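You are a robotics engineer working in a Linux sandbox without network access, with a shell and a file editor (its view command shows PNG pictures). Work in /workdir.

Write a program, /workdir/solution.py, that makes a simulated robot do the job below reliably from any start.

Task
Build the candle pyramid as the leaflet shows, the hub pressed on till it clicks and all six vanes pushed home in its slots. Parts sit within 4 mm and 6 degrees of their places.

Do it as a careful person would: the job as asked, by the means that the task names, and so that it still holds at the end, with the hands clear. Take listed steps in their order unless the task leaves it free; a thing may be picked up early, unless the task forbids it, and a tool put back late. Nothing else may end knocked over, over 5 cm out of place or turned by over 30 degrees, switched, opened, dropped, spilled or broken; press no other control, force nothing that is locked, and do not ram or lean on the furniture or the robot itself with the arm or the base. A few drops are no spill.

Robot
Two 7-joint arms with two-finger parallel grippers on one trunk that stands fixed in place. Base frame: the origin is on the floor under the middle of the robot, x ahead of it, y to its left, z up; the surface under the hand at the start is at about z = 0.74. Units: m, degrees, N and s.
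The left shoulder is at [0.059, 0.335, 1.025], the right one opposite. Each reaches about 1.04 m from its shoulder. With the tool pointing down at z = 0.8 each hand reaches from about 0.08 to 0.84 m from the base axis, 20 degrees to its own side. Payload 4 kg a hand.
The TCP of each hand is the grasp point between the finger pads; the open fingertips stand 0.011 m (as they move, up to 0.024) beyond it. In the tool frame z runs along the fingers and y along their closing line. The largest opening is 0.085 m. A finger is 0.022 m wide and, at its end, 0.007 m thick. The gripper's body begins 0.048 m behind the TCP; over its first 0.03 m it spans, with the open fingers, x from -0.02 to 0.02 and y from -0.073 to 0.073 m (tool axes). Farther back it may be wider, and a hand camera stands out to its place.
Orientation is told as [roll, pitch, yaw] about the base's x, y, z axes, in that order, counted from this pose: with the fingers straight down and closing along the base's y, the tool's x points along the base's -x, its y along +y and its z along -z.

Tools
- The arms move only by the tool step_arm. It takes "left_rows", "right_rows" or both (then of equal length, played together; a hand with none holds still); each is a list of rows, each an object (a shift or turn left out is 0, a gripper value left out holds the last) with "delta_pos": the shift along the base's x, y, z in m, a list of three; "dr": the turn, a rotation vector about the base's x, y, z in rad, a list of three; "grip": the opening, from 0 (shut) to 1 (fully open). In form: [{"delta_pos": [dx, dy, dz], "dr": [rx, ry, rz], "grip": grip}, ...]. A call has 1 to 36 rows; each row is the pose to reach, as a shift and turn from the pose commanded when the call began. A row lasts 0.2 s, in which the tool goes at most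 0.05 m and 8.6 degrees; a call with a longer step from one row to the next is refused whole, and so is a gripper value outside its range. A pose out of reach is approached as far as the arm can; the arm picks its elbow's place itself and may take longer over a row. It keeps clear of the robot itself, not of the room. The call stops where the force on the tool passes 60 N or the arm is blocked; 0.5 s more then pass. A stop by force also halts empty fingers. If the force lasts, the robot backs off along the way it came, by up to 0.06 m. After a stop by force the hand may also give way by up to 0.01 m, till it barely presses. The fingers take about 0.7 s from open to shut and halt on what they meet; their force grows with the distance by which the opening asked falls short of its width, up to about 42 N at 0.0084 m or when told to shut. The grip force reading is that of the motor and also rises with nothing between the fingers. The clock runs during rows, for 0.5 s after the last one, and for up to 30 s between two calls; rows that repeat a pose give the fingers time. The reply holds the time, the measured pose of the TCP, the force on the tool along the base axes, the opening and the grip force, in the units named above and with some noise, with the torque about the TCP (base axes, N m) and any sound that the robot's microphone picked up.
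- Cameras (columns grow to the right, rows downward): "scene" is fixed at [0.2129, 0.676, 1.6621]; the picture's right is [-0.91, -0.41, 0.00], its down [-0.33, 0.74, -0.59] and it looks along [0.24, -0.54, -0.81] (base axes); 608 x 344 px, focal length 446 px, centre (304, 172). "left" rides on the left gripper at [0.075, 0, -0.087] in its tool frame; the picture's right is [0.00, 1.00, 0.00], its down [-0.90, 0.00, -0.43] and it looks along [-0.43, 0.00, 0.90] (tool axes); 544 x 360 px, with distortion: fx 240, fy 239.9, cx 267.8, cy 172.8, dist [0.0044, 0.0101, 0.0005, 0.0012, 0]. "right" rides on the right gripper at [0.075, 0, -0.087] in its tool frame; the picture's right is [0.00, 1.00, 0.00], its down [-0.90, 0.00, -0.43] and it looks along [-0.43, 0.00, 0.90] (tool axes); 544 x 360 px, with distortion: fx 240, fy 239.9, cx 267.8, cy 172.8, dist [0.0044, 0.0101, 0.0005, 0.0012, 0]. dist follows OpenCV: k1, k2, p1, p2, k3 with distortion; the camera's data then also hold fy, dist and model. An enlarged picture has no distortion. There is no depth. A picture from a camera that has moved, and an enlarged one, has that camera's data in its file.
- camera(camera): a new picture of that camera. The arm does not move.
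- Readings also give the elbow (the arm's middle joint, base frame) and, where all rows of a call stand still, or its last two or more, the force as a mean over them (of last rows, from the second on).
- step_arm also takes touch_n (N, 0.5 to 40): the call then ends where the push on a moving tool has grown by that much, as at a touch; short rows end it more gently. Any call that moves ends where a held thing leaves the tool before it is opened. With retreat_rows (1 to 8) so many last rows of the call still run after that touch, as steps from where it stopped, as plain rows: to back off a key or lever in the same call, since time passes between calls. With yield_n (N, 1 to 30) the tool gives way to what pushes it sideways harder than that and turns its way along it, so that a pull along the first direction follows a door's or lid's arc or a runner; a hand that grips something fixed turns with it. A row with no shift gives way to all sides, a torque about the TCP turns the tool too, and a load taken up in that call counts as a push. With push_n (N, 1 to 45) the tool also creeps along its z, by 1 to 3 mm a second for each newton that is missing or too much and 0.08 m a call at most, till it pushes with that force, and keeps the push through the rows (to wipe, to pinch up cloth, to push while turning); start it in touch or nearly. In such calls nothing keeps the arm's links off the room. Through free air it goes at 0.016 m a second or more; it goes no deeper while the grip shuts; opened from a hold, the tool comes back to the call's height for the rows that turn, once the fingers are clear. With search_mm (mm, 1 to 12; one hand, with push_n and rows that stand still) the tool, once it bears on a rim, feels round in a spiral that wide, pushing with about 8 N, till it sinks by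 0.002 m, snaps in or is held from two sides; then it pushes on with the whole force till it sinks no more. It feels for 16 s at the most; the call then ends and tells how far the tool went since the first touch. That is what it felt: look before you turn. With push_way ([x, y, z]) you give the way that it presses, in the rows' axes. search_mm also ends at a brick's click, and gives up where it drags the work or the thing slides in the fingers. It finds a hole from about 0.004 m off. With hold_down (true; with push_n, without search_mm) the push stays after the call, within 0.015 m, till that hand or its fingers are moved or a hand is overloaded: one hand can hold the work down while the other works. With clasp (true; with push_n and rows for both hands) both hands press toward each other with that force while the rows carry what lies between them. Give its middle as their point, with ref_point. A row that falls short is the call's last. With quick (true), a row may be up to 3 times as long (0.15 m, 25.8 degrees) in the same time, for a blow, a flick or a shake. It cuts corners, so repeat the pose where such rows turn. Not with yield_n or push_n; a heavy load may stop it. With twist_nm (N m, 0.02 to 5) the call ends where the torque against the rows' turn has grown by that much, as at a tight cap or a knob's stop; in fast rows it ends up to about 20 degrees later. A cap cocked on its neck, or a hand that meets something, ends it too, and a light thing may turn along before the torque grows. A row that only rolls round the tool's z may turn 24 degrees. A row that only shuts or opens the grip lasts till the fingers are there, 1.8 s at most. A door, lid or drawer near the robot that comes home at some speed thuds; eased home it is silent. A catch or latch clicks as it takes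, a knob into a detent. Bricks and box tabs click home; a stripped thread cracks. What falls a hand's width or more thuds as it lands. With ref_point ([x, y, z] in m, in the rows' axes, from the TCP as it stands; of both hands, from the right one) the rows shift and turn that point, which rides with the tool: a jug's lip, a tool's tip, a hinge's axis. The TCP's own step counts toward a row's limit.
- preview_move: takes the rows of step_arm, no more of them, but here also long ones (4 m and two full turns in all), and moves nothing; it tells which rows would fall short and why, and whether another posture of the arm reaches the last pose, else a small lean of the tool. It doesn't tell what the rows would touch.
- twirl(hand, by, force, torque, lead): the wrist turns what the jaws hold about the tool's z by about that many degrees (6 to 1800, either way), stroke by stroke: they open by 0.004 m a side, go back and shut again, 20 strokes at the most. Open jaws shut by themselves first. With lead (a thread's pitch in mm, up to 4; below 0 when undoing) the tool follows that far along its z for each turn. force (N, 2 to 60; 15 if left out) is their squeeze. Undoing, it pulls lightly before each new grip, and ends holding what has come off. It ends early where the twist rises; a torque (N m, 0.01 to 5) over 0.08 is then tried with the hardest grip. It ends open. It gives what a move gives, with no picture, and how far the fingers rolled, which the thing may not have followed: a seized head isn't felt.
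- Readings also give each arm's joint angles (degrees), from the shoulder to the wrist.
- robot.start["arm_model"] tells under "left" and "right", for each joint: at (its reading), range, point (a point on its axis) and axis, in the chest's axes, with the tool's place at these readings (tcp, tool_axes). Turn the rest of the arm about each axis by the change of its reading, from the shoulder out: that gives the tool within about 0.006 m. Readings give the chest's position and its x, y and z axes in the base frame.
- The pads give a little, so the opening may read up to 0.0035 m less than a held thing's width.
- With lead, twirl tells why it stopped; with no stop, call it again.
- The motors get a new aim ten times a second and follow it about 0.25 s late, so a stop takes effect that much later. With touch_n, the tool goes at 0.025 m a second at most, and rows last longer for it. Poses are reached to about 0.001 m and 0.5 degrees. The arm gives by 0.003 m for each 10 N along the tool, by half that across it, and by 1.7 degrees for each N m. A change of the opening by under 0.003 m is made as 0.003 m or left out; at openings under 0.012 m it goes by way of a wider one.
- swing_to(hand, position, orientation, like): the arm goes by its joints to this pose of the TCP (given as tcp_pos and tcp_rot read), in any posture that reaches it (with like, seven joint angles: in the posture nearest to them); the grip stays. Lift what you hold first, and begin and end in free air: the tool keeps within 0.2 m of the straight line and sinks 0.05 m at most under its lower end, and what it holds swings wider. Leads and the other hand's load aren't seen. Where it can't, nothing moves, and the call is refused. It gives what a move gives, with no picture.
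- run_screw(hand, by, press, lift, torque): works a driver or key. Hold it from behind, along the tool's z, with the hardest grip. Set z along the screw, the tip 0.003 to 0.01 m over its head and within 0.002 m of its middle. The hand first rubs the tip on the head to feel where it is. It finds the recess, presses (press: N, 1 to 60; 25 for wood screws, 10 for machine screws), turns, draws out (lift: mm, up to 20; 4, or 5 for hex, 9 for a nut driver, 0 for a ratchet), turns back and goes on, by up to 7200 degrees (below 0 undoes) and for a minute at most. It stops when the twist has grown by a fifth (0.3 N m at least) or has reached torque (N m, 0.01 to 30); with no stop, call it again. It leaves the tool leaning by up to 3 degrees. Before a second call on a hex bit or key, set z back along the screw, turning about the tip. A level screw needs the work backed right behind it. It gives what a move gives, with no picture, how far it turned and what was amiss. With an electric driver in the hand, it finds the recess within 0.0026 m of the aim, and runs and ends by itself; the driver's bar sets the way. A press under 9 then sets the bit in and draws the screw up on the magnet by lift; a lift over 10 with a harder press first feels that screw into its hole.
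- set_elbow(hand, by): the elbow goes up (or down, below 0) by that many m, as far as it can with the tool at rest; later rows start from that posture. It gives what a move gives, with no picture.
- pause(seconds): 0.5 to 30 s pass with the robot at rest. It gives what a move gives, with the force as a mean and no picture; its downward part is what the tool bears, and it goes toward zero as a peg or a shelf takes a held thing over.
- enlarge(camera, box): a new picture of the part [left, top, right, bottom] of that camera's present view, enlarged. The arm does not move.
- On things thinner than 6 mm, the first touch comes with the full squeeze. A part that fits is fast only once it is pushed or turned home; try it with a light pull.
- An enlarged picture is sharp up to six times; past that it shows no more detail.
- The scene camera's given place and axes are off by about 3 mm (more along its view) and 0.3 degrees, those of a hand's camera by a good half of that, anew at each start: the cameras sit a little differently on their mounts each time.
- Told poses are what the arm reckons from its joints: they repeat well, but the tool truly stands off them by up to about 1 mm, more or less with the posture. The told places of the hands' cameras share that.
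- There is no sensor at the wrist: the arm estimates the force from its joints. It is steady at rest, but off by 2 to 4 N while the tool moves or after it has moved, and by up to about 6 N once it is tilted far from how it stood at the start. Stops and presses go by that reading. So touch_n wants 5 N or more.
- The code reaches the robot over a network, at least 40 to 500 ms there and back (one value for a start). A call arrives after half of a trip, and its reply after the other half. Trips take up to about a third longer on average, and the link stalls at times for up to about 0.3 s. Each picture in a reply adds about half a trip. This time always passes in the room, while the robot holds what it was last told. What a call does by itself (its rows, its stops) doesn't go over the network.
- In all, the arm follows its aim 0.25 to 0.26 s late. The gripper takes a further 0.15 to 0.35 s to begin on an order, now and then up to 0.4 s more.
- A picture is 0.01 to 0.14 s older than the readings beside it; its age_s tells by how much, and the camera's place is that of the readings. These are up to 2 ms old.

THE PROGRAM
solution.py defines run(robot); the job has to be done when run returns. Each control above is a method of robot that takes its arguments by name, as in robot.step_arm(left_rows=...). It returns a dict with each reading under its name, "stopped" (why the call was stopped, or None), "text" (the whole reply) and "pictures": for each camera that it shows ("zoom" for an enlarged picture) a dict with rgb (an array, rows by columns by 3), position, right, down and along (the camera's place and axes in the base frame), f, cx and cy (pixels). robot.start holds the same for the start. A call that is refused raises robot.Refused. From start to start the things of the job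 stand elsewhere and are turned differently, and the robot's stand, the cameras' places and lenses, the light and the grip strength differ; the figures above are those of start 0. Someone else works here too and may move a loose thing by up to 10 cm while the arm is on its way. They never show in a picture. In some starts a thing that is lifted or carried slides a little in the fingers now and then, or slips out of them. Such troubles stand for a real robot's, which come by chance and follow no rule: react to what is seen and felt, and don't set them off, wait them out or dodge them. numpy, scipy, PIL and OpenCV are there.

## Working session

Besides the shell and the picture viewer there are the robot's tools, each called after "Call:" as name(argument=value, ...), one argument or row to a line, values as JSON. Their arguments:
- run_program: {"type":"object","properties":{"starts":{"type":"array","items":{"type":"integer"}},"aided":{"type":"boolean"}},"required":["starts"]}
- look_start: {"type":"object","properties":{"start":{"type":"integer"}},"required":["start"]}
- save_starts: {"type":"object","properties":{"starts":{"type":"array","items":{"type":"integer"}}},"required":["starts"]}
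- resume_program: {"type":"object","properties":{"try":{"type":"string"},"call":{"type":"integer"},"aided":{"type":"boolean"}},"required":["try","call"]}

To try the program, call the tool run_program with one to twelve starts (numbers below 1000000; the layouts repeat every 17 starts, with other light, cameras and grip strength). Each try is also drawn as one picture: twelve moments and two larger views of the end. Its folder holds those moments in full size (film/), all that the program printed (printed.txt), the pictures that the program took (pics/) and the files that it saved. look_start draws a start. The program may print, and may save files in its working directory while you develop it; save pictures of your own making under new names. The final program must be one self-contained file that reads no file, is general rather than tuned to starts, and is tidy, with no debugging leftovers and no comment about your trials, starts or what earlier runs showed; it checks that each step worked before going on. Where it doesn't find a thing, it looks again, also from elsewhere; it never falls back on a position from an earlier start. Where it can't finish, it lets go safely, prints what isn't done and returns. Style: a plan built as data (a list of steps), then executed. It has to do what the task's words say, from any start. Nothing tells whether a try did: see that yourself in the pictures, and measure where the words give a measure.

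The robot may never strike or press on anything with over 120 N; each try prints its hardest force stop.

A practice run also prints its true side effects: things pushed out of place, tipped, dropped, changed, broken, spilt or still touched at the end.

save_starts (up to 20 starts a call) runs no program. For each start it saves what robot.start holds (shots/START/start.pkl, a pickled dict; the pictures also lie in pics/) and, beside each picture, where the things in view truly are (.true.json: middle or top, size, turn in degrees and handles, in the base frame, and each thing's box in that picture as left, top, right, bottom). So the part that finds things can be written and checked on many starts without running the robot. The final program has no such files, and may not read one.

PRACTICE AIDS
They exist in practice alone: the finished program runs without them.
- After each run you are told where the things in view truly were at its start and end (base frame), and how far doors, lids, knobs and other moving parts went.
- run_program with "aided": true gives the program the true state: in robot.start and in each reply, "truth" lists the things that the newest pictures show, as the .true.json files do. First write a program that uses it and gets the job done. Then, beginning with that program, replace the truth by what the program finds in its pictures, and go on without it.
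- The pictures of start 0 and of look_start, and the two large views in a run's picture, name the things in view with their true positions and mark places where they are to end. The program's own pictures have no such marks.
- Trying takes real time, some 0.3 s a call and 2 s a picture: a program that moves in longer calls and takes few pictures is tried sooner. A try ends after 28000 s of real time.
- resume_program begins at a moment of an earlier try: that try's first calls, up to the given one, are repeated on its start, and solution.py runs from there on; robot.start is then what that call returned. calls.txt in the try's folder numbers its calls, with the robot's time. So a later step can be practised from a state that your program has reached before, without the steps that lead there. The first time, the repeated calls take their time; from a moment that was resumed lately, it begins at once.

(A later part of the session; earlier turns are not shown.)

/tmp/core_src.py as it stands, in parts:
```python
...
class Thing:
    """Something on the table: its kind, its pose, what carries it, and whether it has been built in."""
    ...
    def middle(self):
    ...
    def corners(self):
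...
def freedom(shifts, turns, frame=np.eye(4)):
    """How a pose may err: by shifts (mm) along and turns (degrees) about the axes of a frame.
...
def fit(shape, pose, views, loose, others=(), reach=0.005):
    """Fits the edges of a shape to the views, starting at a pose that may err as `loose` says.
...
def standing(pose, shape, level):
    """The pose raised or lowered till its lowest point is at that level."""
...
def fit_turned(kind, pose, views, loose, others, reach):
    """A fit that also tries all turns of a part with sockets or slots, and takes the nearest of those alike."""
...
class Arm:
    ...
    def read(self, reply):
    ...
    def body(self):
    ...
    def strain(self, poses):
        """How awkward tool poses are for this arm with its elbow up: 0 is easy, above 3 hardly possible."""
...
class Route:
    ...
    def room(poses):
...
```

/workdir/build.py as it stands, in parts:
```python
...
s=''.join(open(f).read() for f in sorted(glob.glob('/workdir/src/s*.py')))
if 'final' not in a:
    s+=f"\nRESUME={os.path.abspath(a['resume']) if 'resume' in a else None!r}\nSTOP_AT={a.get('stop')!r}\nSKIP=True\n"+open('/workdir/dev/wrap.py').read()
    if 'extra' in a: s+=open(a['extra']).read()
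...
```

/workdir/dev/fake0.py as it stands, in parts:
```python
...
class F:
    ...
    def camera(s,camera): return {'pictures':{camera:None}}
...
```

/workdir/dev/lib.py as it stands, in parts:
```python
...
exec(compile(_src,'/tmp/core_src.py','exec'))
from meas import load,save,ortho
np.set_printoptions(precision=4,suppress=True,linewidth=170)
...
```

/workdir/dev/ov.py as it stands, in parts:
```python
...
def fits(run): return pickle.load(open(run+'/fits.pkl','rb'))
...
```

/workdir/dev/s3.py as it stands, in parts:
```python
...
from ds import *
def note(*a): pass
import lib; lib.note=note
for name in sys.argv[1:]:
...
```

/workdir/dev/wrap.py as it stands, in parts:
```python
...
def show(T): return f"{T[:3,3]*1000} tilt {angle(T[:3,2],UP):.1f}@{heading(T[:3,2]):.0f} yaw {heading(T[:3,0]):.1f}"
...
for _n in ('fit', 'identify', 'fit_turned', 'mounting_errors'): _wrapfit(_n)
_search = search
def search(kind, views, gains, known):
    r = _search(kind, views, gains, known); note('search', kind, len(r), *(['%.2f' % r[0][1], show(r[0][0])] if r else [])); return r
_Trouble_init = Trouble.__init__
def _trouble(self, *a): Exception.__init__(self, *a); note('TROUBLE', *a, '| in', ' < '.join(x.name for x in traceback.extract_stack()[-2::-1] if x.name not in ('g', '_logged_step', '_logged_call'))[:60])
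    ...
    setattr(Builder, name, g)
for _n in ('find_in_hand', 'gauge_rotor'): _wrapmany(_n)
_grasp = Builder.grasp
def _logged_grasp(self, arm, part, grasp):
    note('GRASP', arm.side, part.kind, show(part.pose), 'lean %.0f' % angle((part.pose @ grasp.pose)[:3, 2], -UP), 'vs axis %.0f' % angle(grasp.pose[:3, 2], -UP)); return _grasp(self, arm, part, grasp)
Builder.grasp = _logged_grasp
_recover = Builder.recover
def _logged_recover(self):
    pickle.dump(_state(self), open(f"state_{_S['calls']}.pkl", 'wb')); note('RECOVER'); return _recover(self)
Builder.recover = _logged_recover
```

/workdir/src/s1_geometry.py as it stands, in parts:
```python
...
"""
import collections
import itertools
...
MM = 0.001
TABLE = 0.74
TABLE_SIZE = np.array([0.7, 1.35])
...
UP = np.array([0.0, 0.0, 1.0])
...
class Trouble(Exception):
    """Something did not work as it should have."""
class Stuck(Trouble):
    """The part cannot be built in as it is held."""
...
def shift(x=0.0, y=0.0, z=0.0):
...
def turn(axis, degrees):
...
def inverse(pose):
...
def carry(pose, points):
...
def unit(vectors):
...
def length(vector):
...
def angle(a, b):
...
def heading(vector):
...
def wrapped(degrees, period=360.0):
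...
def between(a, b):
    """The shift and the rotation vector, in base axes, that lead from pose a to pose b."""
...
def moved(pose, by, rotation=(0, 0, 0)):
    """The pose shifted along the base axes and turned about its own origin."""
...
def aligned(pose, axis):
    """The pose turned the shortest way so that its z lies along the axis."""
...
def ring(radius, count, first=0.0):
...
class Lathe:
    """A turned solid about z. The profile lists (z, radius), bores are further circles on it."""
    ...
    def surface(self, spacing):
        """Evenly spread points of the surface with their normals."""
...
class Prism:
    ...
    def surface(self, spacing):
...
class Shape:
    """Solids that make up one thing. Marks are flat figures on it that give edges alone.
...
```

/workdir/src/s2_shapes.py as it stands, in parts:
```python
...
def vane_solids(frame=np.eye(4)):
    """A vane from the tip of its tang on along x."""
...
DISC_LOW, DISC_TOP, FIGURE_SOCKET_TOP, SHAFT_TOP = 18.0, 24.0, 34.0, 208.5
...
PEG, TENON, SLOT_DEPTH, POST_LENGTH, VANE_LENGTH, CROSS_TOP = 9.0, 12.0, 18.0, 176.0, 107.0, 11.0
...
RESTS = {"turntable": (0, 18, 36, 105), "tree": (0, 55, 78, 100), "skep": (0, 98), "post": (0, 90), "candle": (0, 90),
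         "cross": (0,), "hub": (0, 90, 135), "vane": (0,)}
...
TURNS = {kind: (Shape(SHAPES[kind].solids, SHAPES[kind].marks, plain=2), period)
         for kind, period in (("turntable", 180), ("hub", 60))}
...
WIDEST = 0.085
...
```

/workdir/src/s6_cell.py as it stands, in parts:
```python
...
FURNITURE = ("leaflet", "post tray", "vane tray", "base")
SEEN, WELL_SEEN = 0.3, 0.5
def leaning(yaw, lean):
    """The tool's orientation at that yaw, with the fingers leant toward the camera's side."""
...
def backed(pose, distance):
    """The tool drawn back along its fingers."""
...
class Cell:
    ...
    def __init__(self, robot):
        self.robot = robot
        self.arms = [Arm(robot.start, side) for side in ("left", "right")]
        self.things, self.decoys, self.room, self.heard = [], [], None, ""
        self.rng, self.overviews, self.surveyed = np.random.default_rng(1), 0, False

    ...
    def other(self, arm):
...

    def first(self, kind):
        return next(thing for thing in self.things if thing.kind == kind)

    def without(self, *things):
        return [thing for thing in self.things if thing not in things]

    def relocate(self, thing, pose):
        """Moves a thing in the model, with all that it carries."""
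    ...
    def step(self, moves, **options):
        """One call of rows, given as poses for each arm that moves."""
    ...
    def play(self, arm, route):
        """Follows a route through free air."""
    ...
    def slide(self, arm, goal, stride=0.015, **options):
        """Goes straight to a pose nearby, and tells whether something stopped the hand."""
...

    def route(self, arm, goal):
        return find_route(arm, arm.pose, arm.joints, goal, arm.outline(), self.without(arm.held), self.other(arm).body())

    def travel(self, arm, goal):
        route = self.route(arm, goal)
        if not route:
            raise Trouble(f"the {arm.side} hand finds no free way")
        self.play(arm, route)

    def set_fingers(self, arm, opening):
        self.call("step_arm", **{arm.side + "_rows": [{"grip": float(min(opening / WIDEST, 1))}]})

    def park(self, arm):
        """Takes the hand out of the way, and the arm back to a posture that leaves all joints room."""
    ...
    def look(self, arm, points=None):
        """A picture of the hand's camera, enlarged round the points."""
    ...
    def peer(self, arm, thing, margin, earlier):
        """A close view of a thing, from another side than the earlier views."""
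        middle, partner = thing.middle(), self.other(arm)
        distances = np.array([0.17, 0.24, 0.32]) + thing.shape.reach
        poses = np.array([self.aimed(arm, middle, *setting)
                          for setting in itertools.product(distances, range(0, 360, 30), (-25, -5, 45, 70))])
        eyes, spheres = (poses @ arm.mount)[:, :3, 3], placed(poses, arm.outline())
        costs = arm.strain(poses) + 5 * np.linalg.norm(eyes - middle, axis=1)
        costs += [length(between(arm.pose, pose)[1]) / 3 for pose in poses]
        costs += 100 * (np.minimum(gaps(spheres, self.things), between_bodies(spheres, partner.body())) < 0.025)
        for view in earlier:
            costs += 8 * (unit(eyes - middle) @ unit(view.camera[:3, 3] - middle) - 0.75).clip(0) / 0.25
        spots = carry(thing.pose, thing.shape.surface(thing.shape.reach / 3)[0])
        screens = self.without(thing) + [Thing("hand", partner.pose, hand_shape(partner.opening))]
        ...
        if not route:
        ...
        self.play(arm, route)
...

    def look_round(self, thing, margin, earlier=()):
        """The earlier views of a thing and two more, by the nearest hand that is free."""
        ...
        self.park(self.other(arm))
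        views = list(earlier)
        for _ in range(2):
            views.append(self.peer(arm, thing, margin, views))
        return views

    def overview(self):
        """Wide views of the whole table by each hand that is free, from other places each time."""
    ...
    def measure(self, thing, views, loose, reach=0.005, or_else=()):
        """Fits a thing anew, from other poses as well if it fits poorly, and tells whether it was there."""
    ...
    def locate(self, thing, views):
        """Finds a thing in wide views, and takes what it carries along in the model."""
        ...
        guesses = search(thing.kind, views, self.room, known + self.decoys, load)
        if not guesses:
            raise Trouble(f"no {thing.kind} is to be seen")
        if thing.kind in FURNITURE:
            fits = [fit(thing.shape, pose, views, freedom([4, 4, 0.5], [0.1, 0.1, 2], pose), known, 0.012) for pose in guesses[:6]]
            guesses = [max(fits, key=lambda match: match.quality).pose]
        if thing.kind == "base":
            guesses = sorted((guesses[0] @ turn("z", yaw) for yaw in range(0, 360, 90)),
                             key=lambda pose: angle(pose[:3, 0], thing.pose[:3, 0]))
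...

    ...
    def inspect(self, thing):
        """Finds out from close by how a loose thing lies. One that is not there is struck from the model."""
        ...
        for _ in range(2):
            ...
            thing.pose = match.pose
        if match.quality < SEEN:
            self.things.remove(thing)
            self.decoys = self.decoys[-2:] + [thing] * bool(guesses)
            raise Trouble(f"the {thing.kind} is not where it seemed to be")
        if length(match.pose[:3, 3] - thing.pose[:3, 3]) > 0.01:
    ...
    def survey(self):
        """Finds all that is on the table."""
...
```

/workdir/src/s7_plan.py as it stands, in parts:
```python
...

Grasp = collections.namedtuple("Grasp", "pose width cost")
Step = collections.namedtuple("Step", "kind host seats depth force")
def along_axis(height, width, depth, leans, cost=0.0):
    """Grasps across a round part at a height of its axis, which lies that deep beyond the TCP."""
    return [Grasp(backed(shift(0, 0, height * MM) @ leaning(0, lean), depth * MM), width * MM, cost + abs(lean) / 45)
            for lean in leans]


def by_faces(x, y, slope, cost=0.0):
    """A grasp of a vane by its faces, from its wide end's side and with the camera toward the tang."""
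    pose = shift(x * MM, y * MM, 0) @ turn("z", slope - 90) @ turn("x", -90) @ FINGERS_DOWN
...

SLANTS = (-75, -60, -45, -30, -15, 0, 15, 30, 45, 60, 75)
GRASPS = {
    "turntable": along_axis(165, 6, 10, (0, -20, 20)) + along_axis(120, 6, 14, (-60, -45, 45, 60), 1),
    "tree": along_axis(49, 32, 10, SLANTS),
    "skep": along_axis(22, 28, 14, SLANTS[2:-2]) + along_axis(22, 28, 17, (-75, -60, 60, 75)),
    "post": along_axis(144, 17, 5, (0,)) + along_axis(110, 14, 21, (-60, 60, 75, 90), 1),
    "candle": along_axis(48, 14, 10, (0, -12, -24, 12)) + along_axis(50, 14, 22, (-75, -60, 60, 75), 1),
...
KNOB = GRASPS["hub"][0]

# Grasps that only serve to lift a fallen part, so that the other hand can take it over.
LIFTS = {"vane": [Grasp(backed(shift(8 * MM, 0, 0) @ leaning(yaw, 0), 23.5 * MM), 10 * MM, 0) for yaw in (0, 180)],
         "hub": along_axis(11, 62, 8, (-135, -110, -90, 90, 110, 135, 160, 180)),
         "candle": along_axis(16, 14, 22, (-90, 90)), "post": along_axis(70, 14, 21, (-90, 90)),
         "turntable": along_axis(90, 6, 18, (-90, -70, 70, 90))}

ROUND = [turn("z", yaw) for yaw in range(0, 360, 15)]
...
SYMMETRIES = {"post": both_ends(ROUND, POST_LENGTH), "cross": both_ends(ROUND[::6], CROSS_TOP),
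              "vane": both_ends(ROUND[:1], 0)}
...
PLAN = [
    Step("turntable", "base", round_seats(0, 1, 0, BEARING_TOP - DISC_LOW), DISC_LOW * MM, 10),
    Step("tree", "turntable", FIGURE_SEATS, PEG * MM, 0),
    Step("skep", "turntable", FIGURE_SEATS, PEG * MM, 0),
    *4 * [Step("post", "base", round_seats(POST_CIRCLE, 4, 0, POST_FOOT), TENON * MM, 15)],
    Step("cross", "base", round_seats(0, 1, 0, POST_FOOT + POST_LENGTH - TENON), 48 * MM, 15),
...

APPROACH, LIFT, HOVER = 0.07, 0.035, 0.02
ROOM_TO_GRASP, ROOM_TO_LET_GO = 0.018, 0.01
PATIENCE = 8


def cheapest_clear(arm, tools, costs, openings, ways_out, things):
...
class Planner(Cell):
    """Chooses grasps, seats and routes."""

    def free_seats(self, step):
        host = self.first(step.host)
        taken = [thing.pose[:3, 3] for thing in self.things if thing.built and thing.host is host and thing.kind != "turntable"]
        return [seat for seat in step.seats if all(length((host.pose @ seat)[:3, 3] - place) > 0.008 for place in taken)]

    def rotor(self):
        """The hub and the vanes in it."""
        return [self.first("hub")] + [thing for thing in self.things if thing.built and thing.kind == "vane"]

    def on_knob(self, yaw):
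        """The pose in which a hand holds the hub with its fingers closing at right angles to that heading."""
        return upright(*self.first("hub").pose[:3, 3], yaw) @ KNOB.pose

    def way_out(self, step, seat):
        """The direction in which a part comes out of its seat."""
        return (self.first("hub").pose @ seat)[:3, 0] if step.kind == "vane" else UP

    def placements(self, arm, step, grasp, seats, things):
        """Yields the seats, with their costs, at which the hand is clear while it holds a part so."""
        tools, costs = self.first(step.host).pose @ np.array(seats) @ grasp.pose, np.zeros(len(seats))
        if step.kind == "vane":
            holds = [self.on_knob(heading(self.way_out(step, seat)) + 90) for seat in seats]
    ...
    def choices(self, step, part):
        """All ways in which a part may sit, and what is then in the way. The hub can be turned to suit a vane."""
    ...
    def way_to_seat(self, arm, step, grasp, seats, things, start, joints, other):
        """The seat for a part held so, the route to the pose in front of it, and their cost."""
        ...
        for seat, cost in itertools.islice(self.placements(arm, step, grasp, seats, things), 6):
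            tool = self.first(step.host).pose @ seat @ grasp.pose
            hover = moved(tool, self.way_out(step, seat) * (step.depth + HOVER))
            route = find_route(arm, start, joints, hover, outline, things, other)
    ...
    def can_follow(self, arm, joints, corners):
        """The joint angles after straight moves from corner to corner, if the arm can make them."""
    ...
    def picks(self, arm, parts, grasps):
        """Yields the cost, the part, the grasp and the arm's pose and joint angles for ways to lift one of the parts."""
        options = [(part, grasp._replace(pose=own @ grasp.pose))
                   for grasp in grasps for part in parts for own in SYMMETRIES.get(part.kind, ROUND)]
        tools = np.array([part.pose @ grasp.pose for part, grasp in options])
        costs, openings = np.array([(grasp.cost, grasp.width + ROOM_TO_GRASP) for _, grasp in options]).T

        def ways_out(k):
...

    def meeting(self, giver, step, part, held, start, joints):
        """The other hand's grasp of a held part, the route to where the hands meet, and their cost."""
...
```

```bash
cd /workdir && python3 - <<'E'
def rep(a,b):
    global s
    assert s.count(a)==1,(a,s.count(a)); s=s.replace(a,b)
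p='src/s6_cell.py'; s=open(p).read()
rep('''        if match.quality < SEEN:
            self.things.remove(thing)
            self.decoys = self.decoys[-2:] + [thing] * bool(guesses)
''','''        if match.quality < (SEEN if guesses else WELL_SEEN):
            self.things.remove(thing)
            self.decoys = self.decoys[-2:] + [thing]
''')
rep('''        if not guesses:
            raise Trouble(f"no {thing.kind} is to be seen")
''','''        if not guesses:
            self.decoys = []
            raise Trouble(f"no {thing.kind} is to be seen")
''')
rep('''            fits = [fit(thing.shape, pose, views, freedom([4, 4, 0.5], [0.1, 0.1, 2], pose), known, 0.012) for pose in guesses[:6]]
            guesses = [max(fits, key=lambda match: match.quality).pose]
''','''            fits = [fit(thing.shape, pose, views, freedom([4, 4, 0.5], [0.1, 0.1, 2], pose), known, 0.012)
                    for pose in (thing.pose, *guesses[:6])]
            guesses = [max(fits, key=lambda match: match.quality + 0.03 * (match is fits[0])).pose]
''')
rep('''        if not route:
            raise Trouble(f"no camera gets near the {thing.kind}")
        self.play(arm, route)
        return self.look(arm, np.concatenate([thing.corners() + offset for offset in np.r_[np.eye(3), -np.eye(3)] * margin]))
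''','''        if not route:
            return earlier
        self.play(arm, route)
        around = np.concatenate([thing.corners() + offset for offset in np.r_[np.eye(3), -np.eye(3)] * margin])
        return [*earlier, self.look(arm, around)]
''')
rep('''"""A close view of a thing, from another side than the earlier views."""''','''"""The earlier views of a thing and a close one from another side, if the camera can get there."""''')
rep('''        views = list(earlier)
        for _ in range(2):
            views.append(self.peer(arm, thing, margin, views))
        return views
''','''        views = self.peer(arm, thing, margin, self.peer(arm, thing, margin, earlier))
        if not views:
            raise Trouble(f"no camera gets near the {thing.kind}")
        return views
''')
rep('''    def first(self, kind):
        return next(thing for thing in self.things if thing.kind == kind)
''','''    def first(self, kind):
        for thing in self.things:
            if thing.kind == kind:
                return thing
        raise Trouble(f"the {kind} is missing")
''')
rep('''    def route(self, arm, goal):''','''    def steer(self, arm, goal):
        """Goes to a pose nearby more closely than one move does."""
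        for _ in range(4):
            if length((arm.pose - goal)[:3, 3]) > 0.00035:
                self.slide(arm, goal)

    def route(self, arm, goal):''')
open(p,'w').write(s)

p='src/s7_plan.py'; s=open(p).read()
rep('''Grasp = collections.namedtuple("Grasp", "pose width cost")''','''APPROACH, LIFT, HOVER = 0.07, 0.035, 0.02
ROOM_TO_GRASP, ROOM_TO_LET_GO = 0.018, 0.01

Grasp = collections.namedtuple("Grasp", "pose width cost room", defaults=[0.0, ROOM_TO_GRASP])''')
rep('''APPROACH, LIFT, HOVER = 0.07, 0.035, 0.02
ROOM_TO_GRASP, ROOM_TO_LET_GO = 0.018, 0.01
PATIENCE = 8

''','')
rep('''    """Grasps across a round part at a height of its axis, which lies that deep beyond the TCP."""
    return [Grasp(backed(shift(0, 0, height * MM) @ leaning(0, lean), depth * MM), width * MM, cost + abs(lean) / 45)
            for lean in leans]
''','''    """Grasps across a round part at a height of its axis, which lies that deep beyond the TCP.

    Those cost more in which the hand's camera sees the part end on.
    """
    return [Grasp(backed(shift(0, 0, height * MM) @ leaning(0, lean), depth * MM), width * MM,
                  cost + abs(lean) / 45 + 1.5 * (15 < lean < 65)) for lean in leans]
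''')
rep('''SLANTS = (-75, -60, -45, -30, -15, 0, 15, 30, 45, 60, 75)''','''SLANTS = (-75, -60, -45, -30, -20, 20, 30, 45, 60, 75)''')
rep('''    "tree": along_axis(49, 32, 10, SLANTS),
    "skep": along_axis(22, 28, 14, SLANTS[2:-2]) + along_axis(22, 28, 17, (-75, -60, 60, 75)),''','''    "tree": along_axis(49, 32, 10, SLANTS) + along_axis(49, 32, 18, SLANTS, 1.5),
    "skep": along_axis(22, 28, 14, SLANTS) + along_axis(22, 28, 18, SLANTS, 0.7),''')
rep('''# Grasps that only serve to lift a fallen part, so that the other hand can take it over.
LIFTS = {"vane": [Grasp(backed(shift(8 * MM, 0, 0) @ leaning(yaw, 0), 23.5 * MM), 10 * MM, 0) for yaw in (0, 180)],
         "hub": along_axis(11, 62, 8, (-135, -110, -90, 90, 110, 135, 160, 180)),
         "candle": along_axis(16, 14, 22, (-90, 90)), "post": along_axis(70, 14, 21, (-90, 90)),
         "turntable": along_axis(90, 6, 18, (-90, -70, 70, 90))}
''','''# Grasps that only serve to lift a part that lies awkwardly, for the other hand or for a better place.
LIFTS = {
    "turntable": along_axis(90, 6, 18, (-90, -70, 70, 90)),
    "tree": along_axis(49, 32, 16, (0, -95, 95, -120, 120)) + along_axis(20, 14, 21, (-105, -85, 85, 105)),
    "skep": along_axis(22, 28, 17, (0, -95, 95, -120, 120)),
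    "post": along_axis(70, 14, 21, (-90, 90)),
    "candle": along_axis(16, 14, 22, (-90, 90)),
    "hub": along_axis(11, 62, 8, (-135, -110, -90, 90, 110, 135, 160, 180)),
    "vane": [Grasp(backed(shift(8 * MM, 0, 0) @ leaning(yaw, 0), 23.5 * MM), 10 * MM) for yaw in (0, 180)],
}
''')
rep('''    """Chooses grasps, seats and routes."""

''','''    """Chooses grasps, seats and routes."""

    def seat_pose(self, step, seat):
        return self.first(step.host).pose @ seat if step.host else seat

    def spare_places(self, part):
        """Poses in which a part may be laid on the table, well away from all else."""
        spots = np.c_[self.room.corner + self.rng.uniform(0.08, TABLE_SIZE - 0.08, (300, 2)), np.full(300, TABLE + 0.1)]
        columns = np.array([[(x, y, z, part.shape.reach + 0.03) for z in (TABLE + 0.01, TABLE + 0.06)] for x, y, _ in spots])
        others = np.concatenate([thing.shape.surface(0.02)[0] @ thing.pose[:2, :3].T + thing.pose[:2, 3] for thing in self.without(part)])
        free = spots[cdist(spots[:, :2], others).min(axis=1) > part.shape.reach + 0.04][:25]
        poses = []
        for spot, _ in itertools.product(free, range(30)):
            yaw, roll = self.rng.uniform(0, 360, 2)
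            pose = turn("z", yaw) @ turn("y", self.rng.choice(RESTS[part.kind])) @ turn("z", roll)
            pose = pose @ turn("x", self.rng.choice((-90, 90))) if part.kind == "vane" else pose
            poses.append(standing(moved(pose, spot - carry(pose, part.shape.middle)), part.shape, TABLE))
        return poses

''')
s=s.replace('''        columns = np.array([[(x, y, z, part.shape.reach + 0.03) for z in (TABLE + 0.01, TABLE + 0.06)] for x, y, _ in spots])
        others = np.concatenate([thing.shape.surface(0.02)[0] @ thing.pose[:2, :3].T + thing.pose[:2, 3] for thing in self.without(part)])
        free = spots[cdist(spots[:, :2], others).min(axis=1) > part.shape.reach + 0.04][:25]
''','''        others = np.concatenate([carry(thing.pose, thing.shape.surface(0.02)[0]) for thing in self.without(part)])
        free = spots[cdist(spots[:, :2], others[:, :2]).min(axis=1) > part.shape.reach + 0.04][:25]
''').replace('''            pose = turn("z", yaw) @ turn("y", self.rng.choice(RESTS[part.kind])) @ turn("z", roll)
            pose = pose @ turn("x", self.rng.choice((-90, 90))) if part.kind == "vane" else pose
''','''            pose = turn("y", self.rng.choice(RESTS[part.kind])) @ turn("z", roll)
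            pose = turn("z", yaw) @ (turn("x", roll) if part.kind == "vane" else pose)
''')
rep('''[:3, 0] if step.kind == "vane" else UP''','''[:3, 0] if step.host == "hub" else UP''')
rep('''        tools, costs = self.first(step.host).pose @ np.array(seats) @ grasp.pose, np.zeros(len(seats))
        if step.kind == "vane":''','''        tools, costs = self.seat_pose(step, np.array(seats)) @ grasp.pose, np.zeros(len(seats))
        if step.host == "hub":''')
rep('''            tool = self.first(step.host).pose @ seat @ grasp.pose
''','''            tool = self.seat_pose(step, seat) @ grasp.pose
''')
rep('''        options = [(part, grasp._replace(pose=own @ grasp.pose))
                   for grasp in grasps for part in parts for own in SYMMETRIES.get(part.kind, ROUND)]
        tools = np.array([part.pose @ grasp.pose for part, grasp in options])
        costs, openings = np.array([(grasp.cost, grasp.width + ROOM_TO_GRASP) for _, grasp in options]).T
''','''        grasps = grasps + [grasp._replace(cost=grasp.cost + 2, room=ROOM_TO_GRASP / 2) for grasp in grasps]
        options = [(part, grasp._replace(pose=own @ grasp.pose))
                   for grasp in grasps for part in parts for own in SYMMETRIES.get(part.kind, ROUND)]
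        tools = np.array([part.pose @ grasp.pose for part, grasp in options])
        costs, openings = np.array([(grasp.cost, grasp.width + grasp.room) for _, grasp in options]).T
        costs += self.rng.uniform(0, min(self.failures, 2), len(costs))
''')
rep('''    def meeting(self, giver''','''    def shift_plans(self, arm, step, parts):
        """Yields ways to lift one of the parts at all."""
        for cost, part, grasp, _, _ in self.picks(arm, parts, GRASPS[step.kind] + LIFTS.get(step.kind, [])):
            yield cost, arm, part, grasp

    def meeting(self, giver''')
open(p,'w').write(s)
p='src/s6_cell.py'; s=open(p).read()
rep("self.rng, self.overviews, self.surveyed = np.random.default_rng(1), 0, False","self.rng, self.overviews, self.failures, self.surveyed = np.random.default_rng(1), 0, 0, False")
open(p,'w').write(s)
E
cat > src/s8_job.py <<'E'


# ---------------------------------------------------------------- building

PATIENCE = 7
# How far to the side of a slot's measured middle the tang is tried, one after the other.
PROBES = np.array([0, 1.2, -1.2, 0, 2.2, -2.2]) * MM


class Handler(Planner):
    """Picks parts up, carries them and lets them go."""

    def holder(self):
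        return next((arm for arm in self.arms if arm.held), None)

    def fetch(self, step):
        """Picks up a part for the step, a stray one first, and returns the arm that holds it."""
        parts = [thing for thing in self.things if thing.kind == step.kind and not thing.built]
        for part in parts:
            if not part.sure:
                self.inspect(part)
        parts = [part for part in parts if not part.host] or parts
        for planner in (self.direct_plans, self.relay_plans, self.shift_plans):
            plans = [plan for arm in self.arms for plan in itertools.islice(planner(arm, step, parts), 2)]
            if plans:
                _, arm, part, grasp = min(plans, key=lambda plan: plan[0])
                self.park(self.other(arm))
                self.grasp(arm, part, grasp)
                self.slide(arm, moved(arm.pose, UP * LIFT), stride=0.008)
                self.check_hold(arm)
                return arm if planner == self.direct_plans else self.hand_over(arm, step)
        parts[0].sure = False
        raise Trouble(f"no grasp of the {step.kind} is free")

    def grasp(self, arm, part, grasp):
        self.set_fingers(arm, grasp.width + grasp.room)
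        self.travel(arm, backed(part.pose @ grasp.pose, APPROACH))
        loose = freedom([2.5, 2.5, 1], [2, 2, 2], shift(*part.middle()))
        part.sure = self.measure(part, [self.look(arm, part.corners())], loose, 0.007)
        if not part.sure:
            (part.host or part).sure = False
            raise Trouble(f"the {part.kind} is not where it was")
        tool = part.pose @ grasp.pose
        self.slide(arm, backed(tool, 0.6 * APPROACH))
        if self.slide(arm, tool, touch_n=10) and length(arm.pose[:3, 3] - tool[:3, 3]) > 0.003:
            part.sure = False
            self.slide(arm, backed(tool, APPROACH))
            raise Trouble(f"something is in the way of the fingers at the {part.kind}")
        self.set_fingers(arm, 0)
        arm.held, arm.grip, arm.width, part.host = part, inverse(grasp.pose), grasp.width, None
        self.check_hold(arm)

    @staticmethod
    def holds(arm):
        return max(arm.width - 0.009, 0.0012) < arm.opening < arm.width + 0.006

    def check_hold(self, arm):
        if not self.holds(arm):
            raise Trouble(f"the {arm.held.kind} is not in the fingers")

    def let_go(self, arm):
        """Opens the fingers a little and draws them back."""
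        arm.held = None
        self.set_fingers(arm, arm.opening + ROOM_TO_LET_GO)
        self.slide(arm, backed(arm.pose, APPROACH))

    def find_in_hand(self, arm, views):
        """Measures how the held part sits in the fingers, in which it may have slid or swung."""
        part, pads = arm.held, backed(arm.pose, -0.012)
        slips = [moved(pads @ turn("y", swing) @ inverse(pads) @ part.pose, -UP * slip * MM)
                 for swing, slip in itertools.product(sorted(range(-45, 46, 9), key=abs), (0, 9, 18))]
        if not self.measure(part, views, freedom([2.5, 0.5, 2.5], [1.5, 4, 2], pads), 0.007, slips):
            raise Trouble(f"the {part.kind} is not seen in the fingers")

    def hand_over(self, giver, step):
        """Passes the held part to the other hand and returns that arm, or else lays it down for a new grasp."""
        part, taker = giver.held, self.other(giver)
        self.park(taker)
        self.find_in_hand(giver, [self.look(giver, part.corners())])
        meeting = self.meeting(giver, step, part, Grasp(inverse(giver.grip), giver.width), giver.pose, giver.joints)
        if not meeting:
            self.set_down(giver)
            raise Trouble(f"the {part.kind} has to be grasped anew")
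        self.play(giver, meeting[1])
        self.check_hold(giver)
        self.find_in_hand(giver, [self.look(giver, part.corners())])
        self.grasp(taker, part, meeting[0])
        self.let_go(giver)
        self.park(giver)
        return taker

    def go_to_seat(self, arm, step, seats, things):
        """Carries the held part in front of the best of the seats, and returns that."""
        grasp = Grasp(inverse(arm.grip), arm.width)
        way = self.way_to_seat(arm, step, grasp, seats, things, arm.pose, arm.joints, self.other(arm).body())
        if not way:
            raise Stuck(f"there is no free way for the {step.kind}")
        self.play(arm, way[1])
        self.check_hold(arm)
        return way[0]

    def bring(self, arm, step, seats, things, sight):
        """Goes in front of a seat and sights it, anew if the part turns out to have slid, and returns the seat."""
        for _ in range(4):
            seat, grip = self.go_to_seat(arm, step, seats, things), arm.grip
            sight(seat)
            by, rotation = between(grip, arm.grip)
            if length(by) < 0.006 and length(rotation) < 0.07:
                return seat
        raise Trouble(f"the {step.kind} keeps sliding in the fingers")

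    def set_down(self, arm):
        """Lays the held part on a free place of the table."""
        part = arm.held
        place = self.go_to_seat(arm, Step(part.kind, None, [], 0.01, 0), self.spare_places(part), self.without(part))
        self.slide(arm, place @ inverse(arm.grip), stride=0.005, touch_n=6)
        part.sure = False
        self.let_go(arm)


class Stacker(Handler):
    """Builds in the parts that go in from above."""

    @staticmethod
    def play_of(host):
        if host.kind == "base":
            return freedom([2, 2, 0.5], [0.1, 0.1, 1], host.pose)
        return freedom([1, 1, 0.5], [2, 2, 5], host.pose)

    def true_up(self, turntable):
        """Measures how the turntable is turned and how it leans."""
        views, start = self.look_round(turntable, 0.005), aligned(turntable.pose, UP)
        match = fit_turned("turntable", start, views, lambda pose: self.play_of(turntable), self.without(turntable), 0.006)
        if match.quality < SEEN:
            self.first("base").sure = False
            raise Trouble("the turntable is not where it was")
        self.relocate(turntable, match.pose)
        cross = self.first("cross")
        if cross.built:
            self.measure(cross, views, freedom([1, 1, 1], [0.5, 0.5, 1], cross.pose))

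    def sight(self, arm, host, seat, twice):
        """Measures the held part and what takes it in one picture, and in one of the other hand's where that helps."""
        part, base = arm.held, self.first("base")
        around = carry(host.pose @ seat, [(x, y, 0.01) for x, y in ring(0.04 if part.shape.reach < 0.05 else 0.08, 8)])
        views = [self.look(arm, np.r_[part.corners(), around])]
        if twice or abs(unit(views[0].camera[:3, 3] - part.middle()) @ part.pose[:3, 2]) > 0.9:
            views = self.peer(self.other(arm), part, 0.04, views)
            self.park(self.other(arm))
        self.find_in_hand(arm, views)
        if part.kind == "hub":
            cross = self.first("cross")
            match = fit(cross.shape, cross.pose, views, freedom([2, 2, 0.5], [0.3, 0.3, 1], cross.pose), self.without(cross))
            base.sure = match.quality >= SEEN
            self.relocate(base, moved(base.pose, base.sure * (match.pose - cross.pose)[:3, 3]))
        else:
            base.sure = self.measure(host, views, self.play_of(host))
        if not base.sure:
            raise Trouble(f"the {host.kind} is not where it was")

    def thread(self, arm, tool):
        """Slips the cross over the tip of the shaft and leads it down to the posts."""
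        turntable, cross = self.first("turntable"), arm.held
        self.measure(turntable, [self.look(arm, turntable.corners())], self.play_of(turntable))
        tip = carry(turntable.pose, UP * SHAFT_TOP * MM)
        over = moved(tool, tip - carry(tool @ arm.grip, cross.shape.middle) + UP * CROSS_TOP * MM / 2)
        self.slide(arm, moved(over, UP * 0.004))
        return not (self.slide(arm, moved(over, -UP * 0.008), stride=0.003, touch_n=6)
                    or self.slide(arm, moved(tool, UP * 0.016), stride=0.005, touch_n=8))

    def lower(self, arm, step, seat, feel):
        """Lowers the held part into its seat, feeling round for it if asked, and tells whether it got there."""
        tool = self.seat_pose(step, seat) @ inverse(arm.grip)
        if step.kind != "cross":
            self.steer(arm, moved(tool, UP * (step.depth + 0.004)))
        elif not self.thread(arm, tool):
            return False
        self.heard = ""
        self.slide(arm, moved(tool, UP * (-0.006 if step.force else 0.0005)), stride=0.003, touch_n=8)
        self.check_hold(arm)
        note("touch", step.kind, (arm.pose[:3, 3] - tool[:3, 3]) / MM)
        if feel and (arm.pose - tool)[2, 3] > 0.006:
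            self.step({arm: [arm.pose] * 8}, push_n=10, push_way=[0, 0, -1], search_mm=3)
        if (arm.pose - tool)[2, 3] > 0.006:
            return False
        place = arm.pose
        for force in (20, 28, 36, 45, 45) if step.kind == "hub" else [step.force] * (step.force > 0):
            if "snap" not in self.heard:
                self.step({arm: [moved(place, UP * (arm.pose - place)[2, 3])] * 8}, push_n=force, push_way=[0, 0, -1])
                note("pushed", step.kind, force, (arm.pose[:3, 3] - tool[:3, 3]) / MM, self.heard)
        self.slide(arm, moved(place, UP * (arm.pose - place)[2, 3]))
        if step.kind == "hub" and "snap" not in self.heard:
            self.flaws.append("the hub's click")
        return step.kind == "hub" or (arm.pose - tool)[2, 3] < 0.0035

    def build_in(self, arm, step):
        """Sets the held part into a seat from above, lets go, and checks that it sits there."""
        part, host = arm.held, self.first(step.host)
        for attempt in range(4):
            seat = self.bring(arm, step, *self.choices(step, part), lambda seat: self.sight(arm, host, seat, attempt % 2))
            if self.lower(arm, step, seat, feel=attempt > 0):
                views = [self.look(arm, part.corners())]
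                if not step.force:
                    self.measure(part, views, freedom([1.5] * 3, [1.5, 6, 1.5], backed(arm.pose, -0.012)), 0.007)
                if step.force or length((part.pose - host.pose @ seat)[:3, 3]) < 0.0035:
                    break
            self.slide(arm, moved(arm.pose, UP * (step.depth + HOVER - (part.pose - host.pose @ seat)[2, 3])), stride=0.008)
        else:
            raise Trouble(f"the {step.kind} does not go into its seat")
        self.let_go(arm)
        views.append(self.look(arm, part.corners()))
        part.pose = host.pose @ seat
        loose = freedom([0.7, 0.7, 2], [1.5, 1.5, 2], part.pose)
        part.sure = self.measure(part, views[1:], loose) or self.measure(part, self.look_round(part, 0.01), loose)
        note("left at", show(inverse(host.pose @ seat) @ part.pose))
        if not part.sure:
            raise Trouble(f"the {step.kind} does not sit in its seat")
        part.host, part.built = host, True


class Builder(Stacker):
    """Fits the vanes, works through the plan, and sets right what goes wrong."""

    def __init__(self, robot):
        super().__init__(robot)
        self.anchor, self.flaws = None, []

    def gauge_rotor(self, arm):
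        """Measures the hub with the vanes that it has, however it has turned."""
        hub, *vanes = self.rotor()
        blades = [solid for vane in vanes for solid in vane_solids(inverse(hub.pose) @ vane.pose)]
        shape, others = Shape(hub.shape.solids + blades, hub.shape.marks), self.without(hub, *vanes)
        views = [self.look(arm, carry(hub.pose, [(x, y, 0.013) for x, y in ring(0.12 if vanes else 0.04, 12)]))]
        centred = fit(hub.shape, hub.pose, views, freedom([2, 2, 0.5], [0.5, 0.5, 1], hub.pose), others, 0.006)
        if centred.quality < SEEN:
            self.first("base").sure = False
            raise Trouble("the hub is not where it was")
        shape = shape if vanes else TURNS["hub"][0]
        loose = freedom([0.5] * 3, [0.5, 0.5, 2.5], centred.pose)
        best = None
        for yaw in sorted(np.arange(-180, 180, 6) if vanes else np.arange(-30, 30, 6), key=abs):
            match = fit(shape, centred.pose @ turn("z", yaw), views, loose, others, 0.007 if vanes else 0.003)
            best = match if not best or match.quality > best.quality + 0.02 else best
            if vanes and best.quality > 0.55:
                break
        self.turn_rotor_to(best.pose)

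    def turn_rotor_to(self, pose):
        """Moves the hub in the model, and turns the turntable along."""
        hub, turntable = self.first("hub"), self.first("turntable")
        self.relocate(turntable, turntable.pose @ turn("z", heading(pose[:3, 0]) - heading(hub.pose[:3, 0])))
        self.relocate(hub, pose)

    def take_knob(self, arm, yaw):
        """Brings the open fingers round the hub's knob."""
        self.set_fingers(arm, KNOB.width + ROOM_TO_GRASP)
        self.travel(arm, backed(self.on_knob(yaw), 0.06))
        self.gauge_rotor(arm)
        self.slide(arm, backed(self.on_knob(yaw), 0.03))
        if self.slide(arm, self.on_knob(yaw), touch_n=8) and (arm.pose - self.on_knob(yaw))[2, 3] > 0.003:
            raise Trouble("something is in the way of the fingers at the hub")

    def turn_rotor(self, arm, degrees):
        """Turns the hub by its knob, stroke by stroke, and leaves the open fingers as they stood."""
        rest, strokes = arm.pose, int(np.ceil(abs(degrees) / 65)) * (abs(degrees) > 3)
        for _ in range(strokes):
            stroke = UP * np.radians(degrees / strokes)
            first, last = moved(rest, 0, -stroke), rest
            if not self.can_follow(arm, arm.joints, [rest, first]):
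                first, last = rest, moved(rest, 0, stroke)
            self.slide(arm, first, stride=0.04)
            self.set_fingers(arm, KNOB.width - 0.003)
            self.slide(arm, last, stride=0.03)
            self.turn_rotor_to(moved(self.first("hub").pose, 0, stroke))
            self.set_fingers(arm, KNOB.width + ROOM_TO_LET_GO)
        self.slide(arm, rest, stride=0.04)

    def sight_hub(self, vane):
        """Measures the hub in a picture of each hand, and returns these."""
        hub = self.first("hub")
        views = [self.look(arm, np.r_[hub.corners(), vane.corners()]) for arm in self.arms]
        if not self.measure(hub, views, freedom([2, 2, 1], [1, 1, 3], hub.pose), 0.007):
            raise Trouble("the hub is not where it was")
        return views

    def standing_out(self, vane, seat):
        """Measures how far a vane that is at its slot, or in it, is from home."""
        views, home = self.sight_hub(vane), self.first("hub").pose @ seat
        match = max((fit(vane.shape, pose, views, freedom([2.5, 1, 1], [2, 3, 3], pose @ shift(0.01)), self.without(vane), 0.01)
                     for pose in (home @ shift(out * MM) for out in (0, 6, 12, 18))), key=lambda match: match.quality)
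        if match.quality < SEEN:
            raise Trouble("the vane is not at its slot")
        self.relocate(vane, match.pose)
        note("vane rel", (inverse(home) @ vane.pose)[:3, 3] / MM, np.degrees(between(np.eye(4), inverse(home) @ vane.pose)[1]), "%.2f" % match.quality)
        return (inverse(home) @ vane.pose)[0, 3]

    def press(self, arm, goal, way, limit):
        """Drives a hand toward the goal till it pushes that hard, while the other one keeps the hub in its place.

        Both arms give under the push, so they are steered against that, and are then let back together.
        """
        holder, calm = self.other(arm), arm.force
        rest, given = holder.pose, {hand: np.zeros(6) for hand in self.arms}
        for _ in range(24):
            target, yielded = moved(goal, (holder.pose - rest)[:3, 3]), (holder.pose - self.anchor)[:3, 3] @ way
            left, push = (target - arm.pose)[:3, 3] @ way, (calm - arm.force) @ way
            note("press", "%.1f mm %.1f N" % (left / MM, push), "side %.1f" % length(np.cross(calm - arm.force, way)), "hub", (holder.pose - self.anchor)[:3, 3] / MM)
            if left < 0.001 or push > limit:
                break
            brace = moved(rest, (holder.pose - rest)[:3, 3] - way * yielded)
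            aims = {arm: moved(target, -way * max(left - 0.003, 0)), holder: brace if yielded > 0.0007 else holder.pose}
            if self.step({hand: [aim] * 2 for hand, aim in aims.items()})["stopped"]:
                break
            for hand, aim in aims.items():
                given[hand] += np.concatenate(between(hand.pose, aim))
        if push > 4:
            shares = np.linspace(0.2, 1, 5)
            self.step({hand: [moved(hand.pose, *np.split(-given[hand] * share, 2)) for share in shares] for hand in self.arms})
        note("eased", arm.force - calm, holder.force, (holder.pose - self.anchor)[:3, 3] / MM)

    def find_slot(self, arm, step, seat):
        """Feels for the slot with the held vane under a light push, and returns how far from home it is then."""
        vane, out = arm.held, self.way_out(step, seat)
        try:
            for aside in PROBES:
                front = seat @ shift(step.depth + 0.0025, 0, aside)
                for _ in range(3):
                    if length((vane.pose - self.seat_pose(step, front))[:3, 3]) > 0.0008:
                        self.steer(arm, self.seat_pose(step, front) @ inverse(arm.grip))
                        self.find_in_hand(arm, self.sight_hub(vane))
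                note("TRY", aside / MM, (inverse(self.seat_pose(step, seat)) @ vane.pose)[:3, 3] / MM)
                self.press(arm, self.seat_pose(step, front) @ shift(-0.011) @ inverse(arm.grip), -out, 10)
                self.check_hold(arm)
                left = self.standing_out(vane, seat)
                if left < step.depth - 0.0035:
                    return left
            raise Trouble("the vane does not go into its slot")
        except Trouble:
            self.slide(arm, moved(arm.pose, out * 0.025))
            raise

    def push_home(self, arm, step, seat, left):
        """Pushes the vane on as far as the grip bears, and then by its end with the shut fingertips."""
        vane, out, tool = arm.held, self.way_out(step, seat), inverse(arm.grip)
        pusher = moved(tool, np.array([VANE_LENGTH * MM, 0, 0]) - carry(tool, np.array([9.5, 3.5, 22.5]) * MM))
        self.press(arm, moved(arm.pose, -out * (left + 0.004)), -out, 29)
        arm.held = None
        self.set_fingers(arm, arm.width + ROOM_TO_LET_GO)
        self.slide(arm, moved(arm.pose, out * 0.065))
        try:
            for force in (step.force, step.force + 6, step.force + 6, None):
                left = self.standing_out(vane, seat)
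                if left < (0.0006 if force == step.force else 0.0012) or not force:
                    break
                self.set_fingers(arm, 0)
                self.slide(arm, vane.pose @ shift(0.008) @ pusher)
                self.slide(arm, vane.pose @ shift(-0.004) @ pusher, stride=0.003, touch_n=5)
                self.press(arm, self.seat_pose(step, seat) @ shift(-0.008) @ pusher, -out, force)
                self.slide(arm, moved(arm.pose, out * 0.014))
        except Trouble:
            self.things.remove(vane)
            raise
        vane.host, vane.built = self.first("hub"), True
        self.flaws += ["a vane's last millimetres"] * int(left > 0.002)

    def slot_in(self, arm, step):
        """One hand turns a free slot toward the other and holds the hub, while that one pushes its vane home."""
        hub, vane, holder = self.first("hub"), arm.held, self.other(arm)
        grasp = Grasp(inverse(arm.grip), arm.width)
        way = self.way_to_seat(arm, step, grasp, *self.choices(step, vane), arm.pose, arm.joints, holder.parked)
        if not way:
            raise Stuck("there is no free way for the vane")
        station = heading(self.way_out(step, way[0]))
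        self.take_knob(holder, station + 90)
        turns = [(wrapped(station - heading(self.way_out(step, seat))), seat) for seat in self.free_seats(step)]
        degrees, slot = min(turns, key=lambda option: abs(option[0]))
        self.turn_rotor(holder, degrees)
        self.set_fingers(holder, 0)
        self.anchor = holder.pose
        try:
            self.measure(hub, [self.look(holder, hub.corners())], freedom([1.5, 1.5, 0.5], [0.5, 0.5, 3], hub.pose))
            seat = self.bring(arm, step, [slot @ own for own in SYMMETRIES["vane"]], self.without(vane),
                              lambda seat: self.find_in_hand(arm, self.sight_hub(vane)))
            self.push_home(arm, step, seat, self.find_slot(arm, step, seat))
        finally:
            self.let_go(holder)

    def line_up(self):
        """Turns the finished rotor till the figures stand in line with two posts, as the leaflet shows them."""
        yaws = np.arange(0, 360, 30)
        holds = np.array([self.on_knob(yaw) for yaw in yaws])
        arm = min(self.arms, key=lambda arm: arm.strain(holds).min())
        self.park(self.other(arm))
        self.take_knob(arm, yaws[arm.strain(holds).argmin()])
        self.turn_rotor(arm, wrapped(heading(self.first("base").pose[:3, 0]) - heading(self.first("turntable").pose[:3, 0]), 90))
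        self.let_go(arm)
        self.gauge_rotor(arm)

    def look_over(self):
        """Checks from all round that the parts still sit where they were built in."""
        whole, views = Thing("base", self.first("base").pose, Shape([Lathe("wood", [(0, 110), (230, 120)])])), []
        for arm in self.arms:
            self.park(self.other(arm))
            views = self.peer(arm, whole, 0, self.peer(arm, whole, 0, views))
        self.measure(self.first("turntable"), views, self.play_of(self.first("turntable")))
        for part in [thing for thing in self.things if thing.kind in ("tree", "skep", "candle", "vane") and views]:
            match = fit(part.shape, part.pose, views, freedom([2] * 3, [2] * 3, part.pose), self.without(part))
            note("audit", part.kind, "%.2f" % match.quality, match.count)
            if match.quality < 0.2 and match.count > 60:
                self.things.remove(part)
                raise Trouble(f"a {part.kind} has left its seat")

    # ---- the whole job

    def to_do(self):
        """The steps of the plan that are not done."""
        built = collections.Counter(thing.kind for thing in self.things if thing.built)
        return [step for k, step in enumerate(PLAN) if [other.kind for other in PLAN[:k]].count(step.kind) >= built[step.kind]]

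    def take_stock(self):
        """Looks for the base or a tray that may have been moved, and for the parts that have gone astray."""
        missing = collections.Counter(step.kind for step in PLAN) - collections.Counter(thing.kind for thing in self.things)
        doubtful = [thing for thing in self.things if thing.kind in FURNITURE and not thing.sure]
        views = self.overview() if missing or doubtful else []
        for thing in doubtful:
            self.locate(thing, views)
        for kind in missing.elements():
            self.spot(kind, views)

    def recover(self, let_down):
        """Strikes a lost part from the model, takes both hands out of the way, and lays a held part down if told to."""
        for arm in self.arms:
            if arm.held:
                self.set_fingers(arm, 0)
                if not self.holds(arm) or self.other(arm).held:
                    part, arm.held = arm.held, None
                    if self.other(arm).held is not part:
                        self.things.remove(part)
        for arm in sorted(self.arms, key=lambda arm: bool(arm.held)):
            if arm.held and let_down:
                self.set_down(arm)
            elif not arm.held and arm.opening < WIDEST - 0.02:
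                self.set_fingers(arm, arm.opening + ROOM_TO_LET_GO)
            self.park(arm)

    def carry_out(self, step):
        self.take_stock()
        if step.host == "turntable":
            self.true_up(self.first("turntable"))
        arm = self.holder() or self.fetch(step)
        (self.slot_in if step.host == "hub" else self.build_in)(arm, step)

    def work(self):
        """Works through the plan till it is done, or till one step has failed too often."""
        failures, trouble = collections.Counter(), None
        while failures[len(self.to_do())] < PATIENCE:
            stage = len(self.to_do())
            self.failures = failures[stage]
            try:
                if trouble:
                    self.recover(let_down=self.failures % 4 == 0)
                if isinstance(trouble, Stuck) and self.holder():
                    self.hand_over(self.holder(), self.to_do()[0])
                trouble = None
                if not self.surveyed:
                    self.survey()
                elif stage:
                    self.carry_out(self.to_do()[0])
                else:
                    self.line_up()
                    self.look_over()
                    return
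            except Trouble as latest:
                trouble = latest
                failures[stage] += 1
        print(f"Given up: {trouble}.")

    def finish(self):
        """Leaves the hands empty and clear."""
        for _ in range(3):
            with contextlib.suppress(Trouble):
                return self.recover(let_down=True)


def run(robot):
    builder = Builder(robot)
    builder.work()
    builder.finish()
    left = collections.Counter(step.kind for step in builder.to_do())
    if left or builder.flaws:
        print("Not done:", ", ".join([f"{count} x {kind}" for kind, count in left.items()] + builder.flaws))
E
sed -i 's/^import collections$/import collections\nimport contextlib/' src/s1_geometry.py
python3 - <<'E'
p='/workdir/dev/wrap.py'; s=open(p).read()
s=s.replace("""_search = search
def search(kind, views, gains, known):
    r = _search(kind, views, gains, known); note('search', kind, len(r), *(['%.2f' % r[0][1], show(r[0][0])] if r else [])); return r
""","""_search = search
def search(kind, *a):
    r = _search(kind, *a); note('search', kind, len(r), *([show(r[0])] if r else [])); return r
""")
s=s.replace("def _logged_recover(self):","def _logged_recover(self, let_down):").replace("note('RECOVER'); return _recover(self)","note('RECOVER', let_down); return _recover(self, let_down)")
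s=s.replace("for _n in ('find_in_hand', 'gauge_rotor'):","for _n in ('find_in_hand', 'gauge_rotor'):")
s=s.replace("'vs axis %.0f' % angle(grasp.pose[:3, 2], -UP))","'vs axis %.0f' % angle(grasp.pose[:3, 2], -UP), 'cost %.1f room %.0f' % (grasp.cost, grasp.room * 1000))")
open(p,'w').write(s)
p='/workdir/build.py'; s=open(p).read()
s=s.replace("if 'final' not in a:","if 'final' in a: s=''.join(l for l in s.splitlines(True) if not l.strip().startswith('note('))\nelse:")
open(p,'w').write(s)
p='/workdir/dev/lib.py'; s=open(p).read()
s=s.replace("from meas import","def note(*a): pass\nfrom meas import"); open(p,'w').write(s)
E
python3 build.py
```

```text
2224 lines
```

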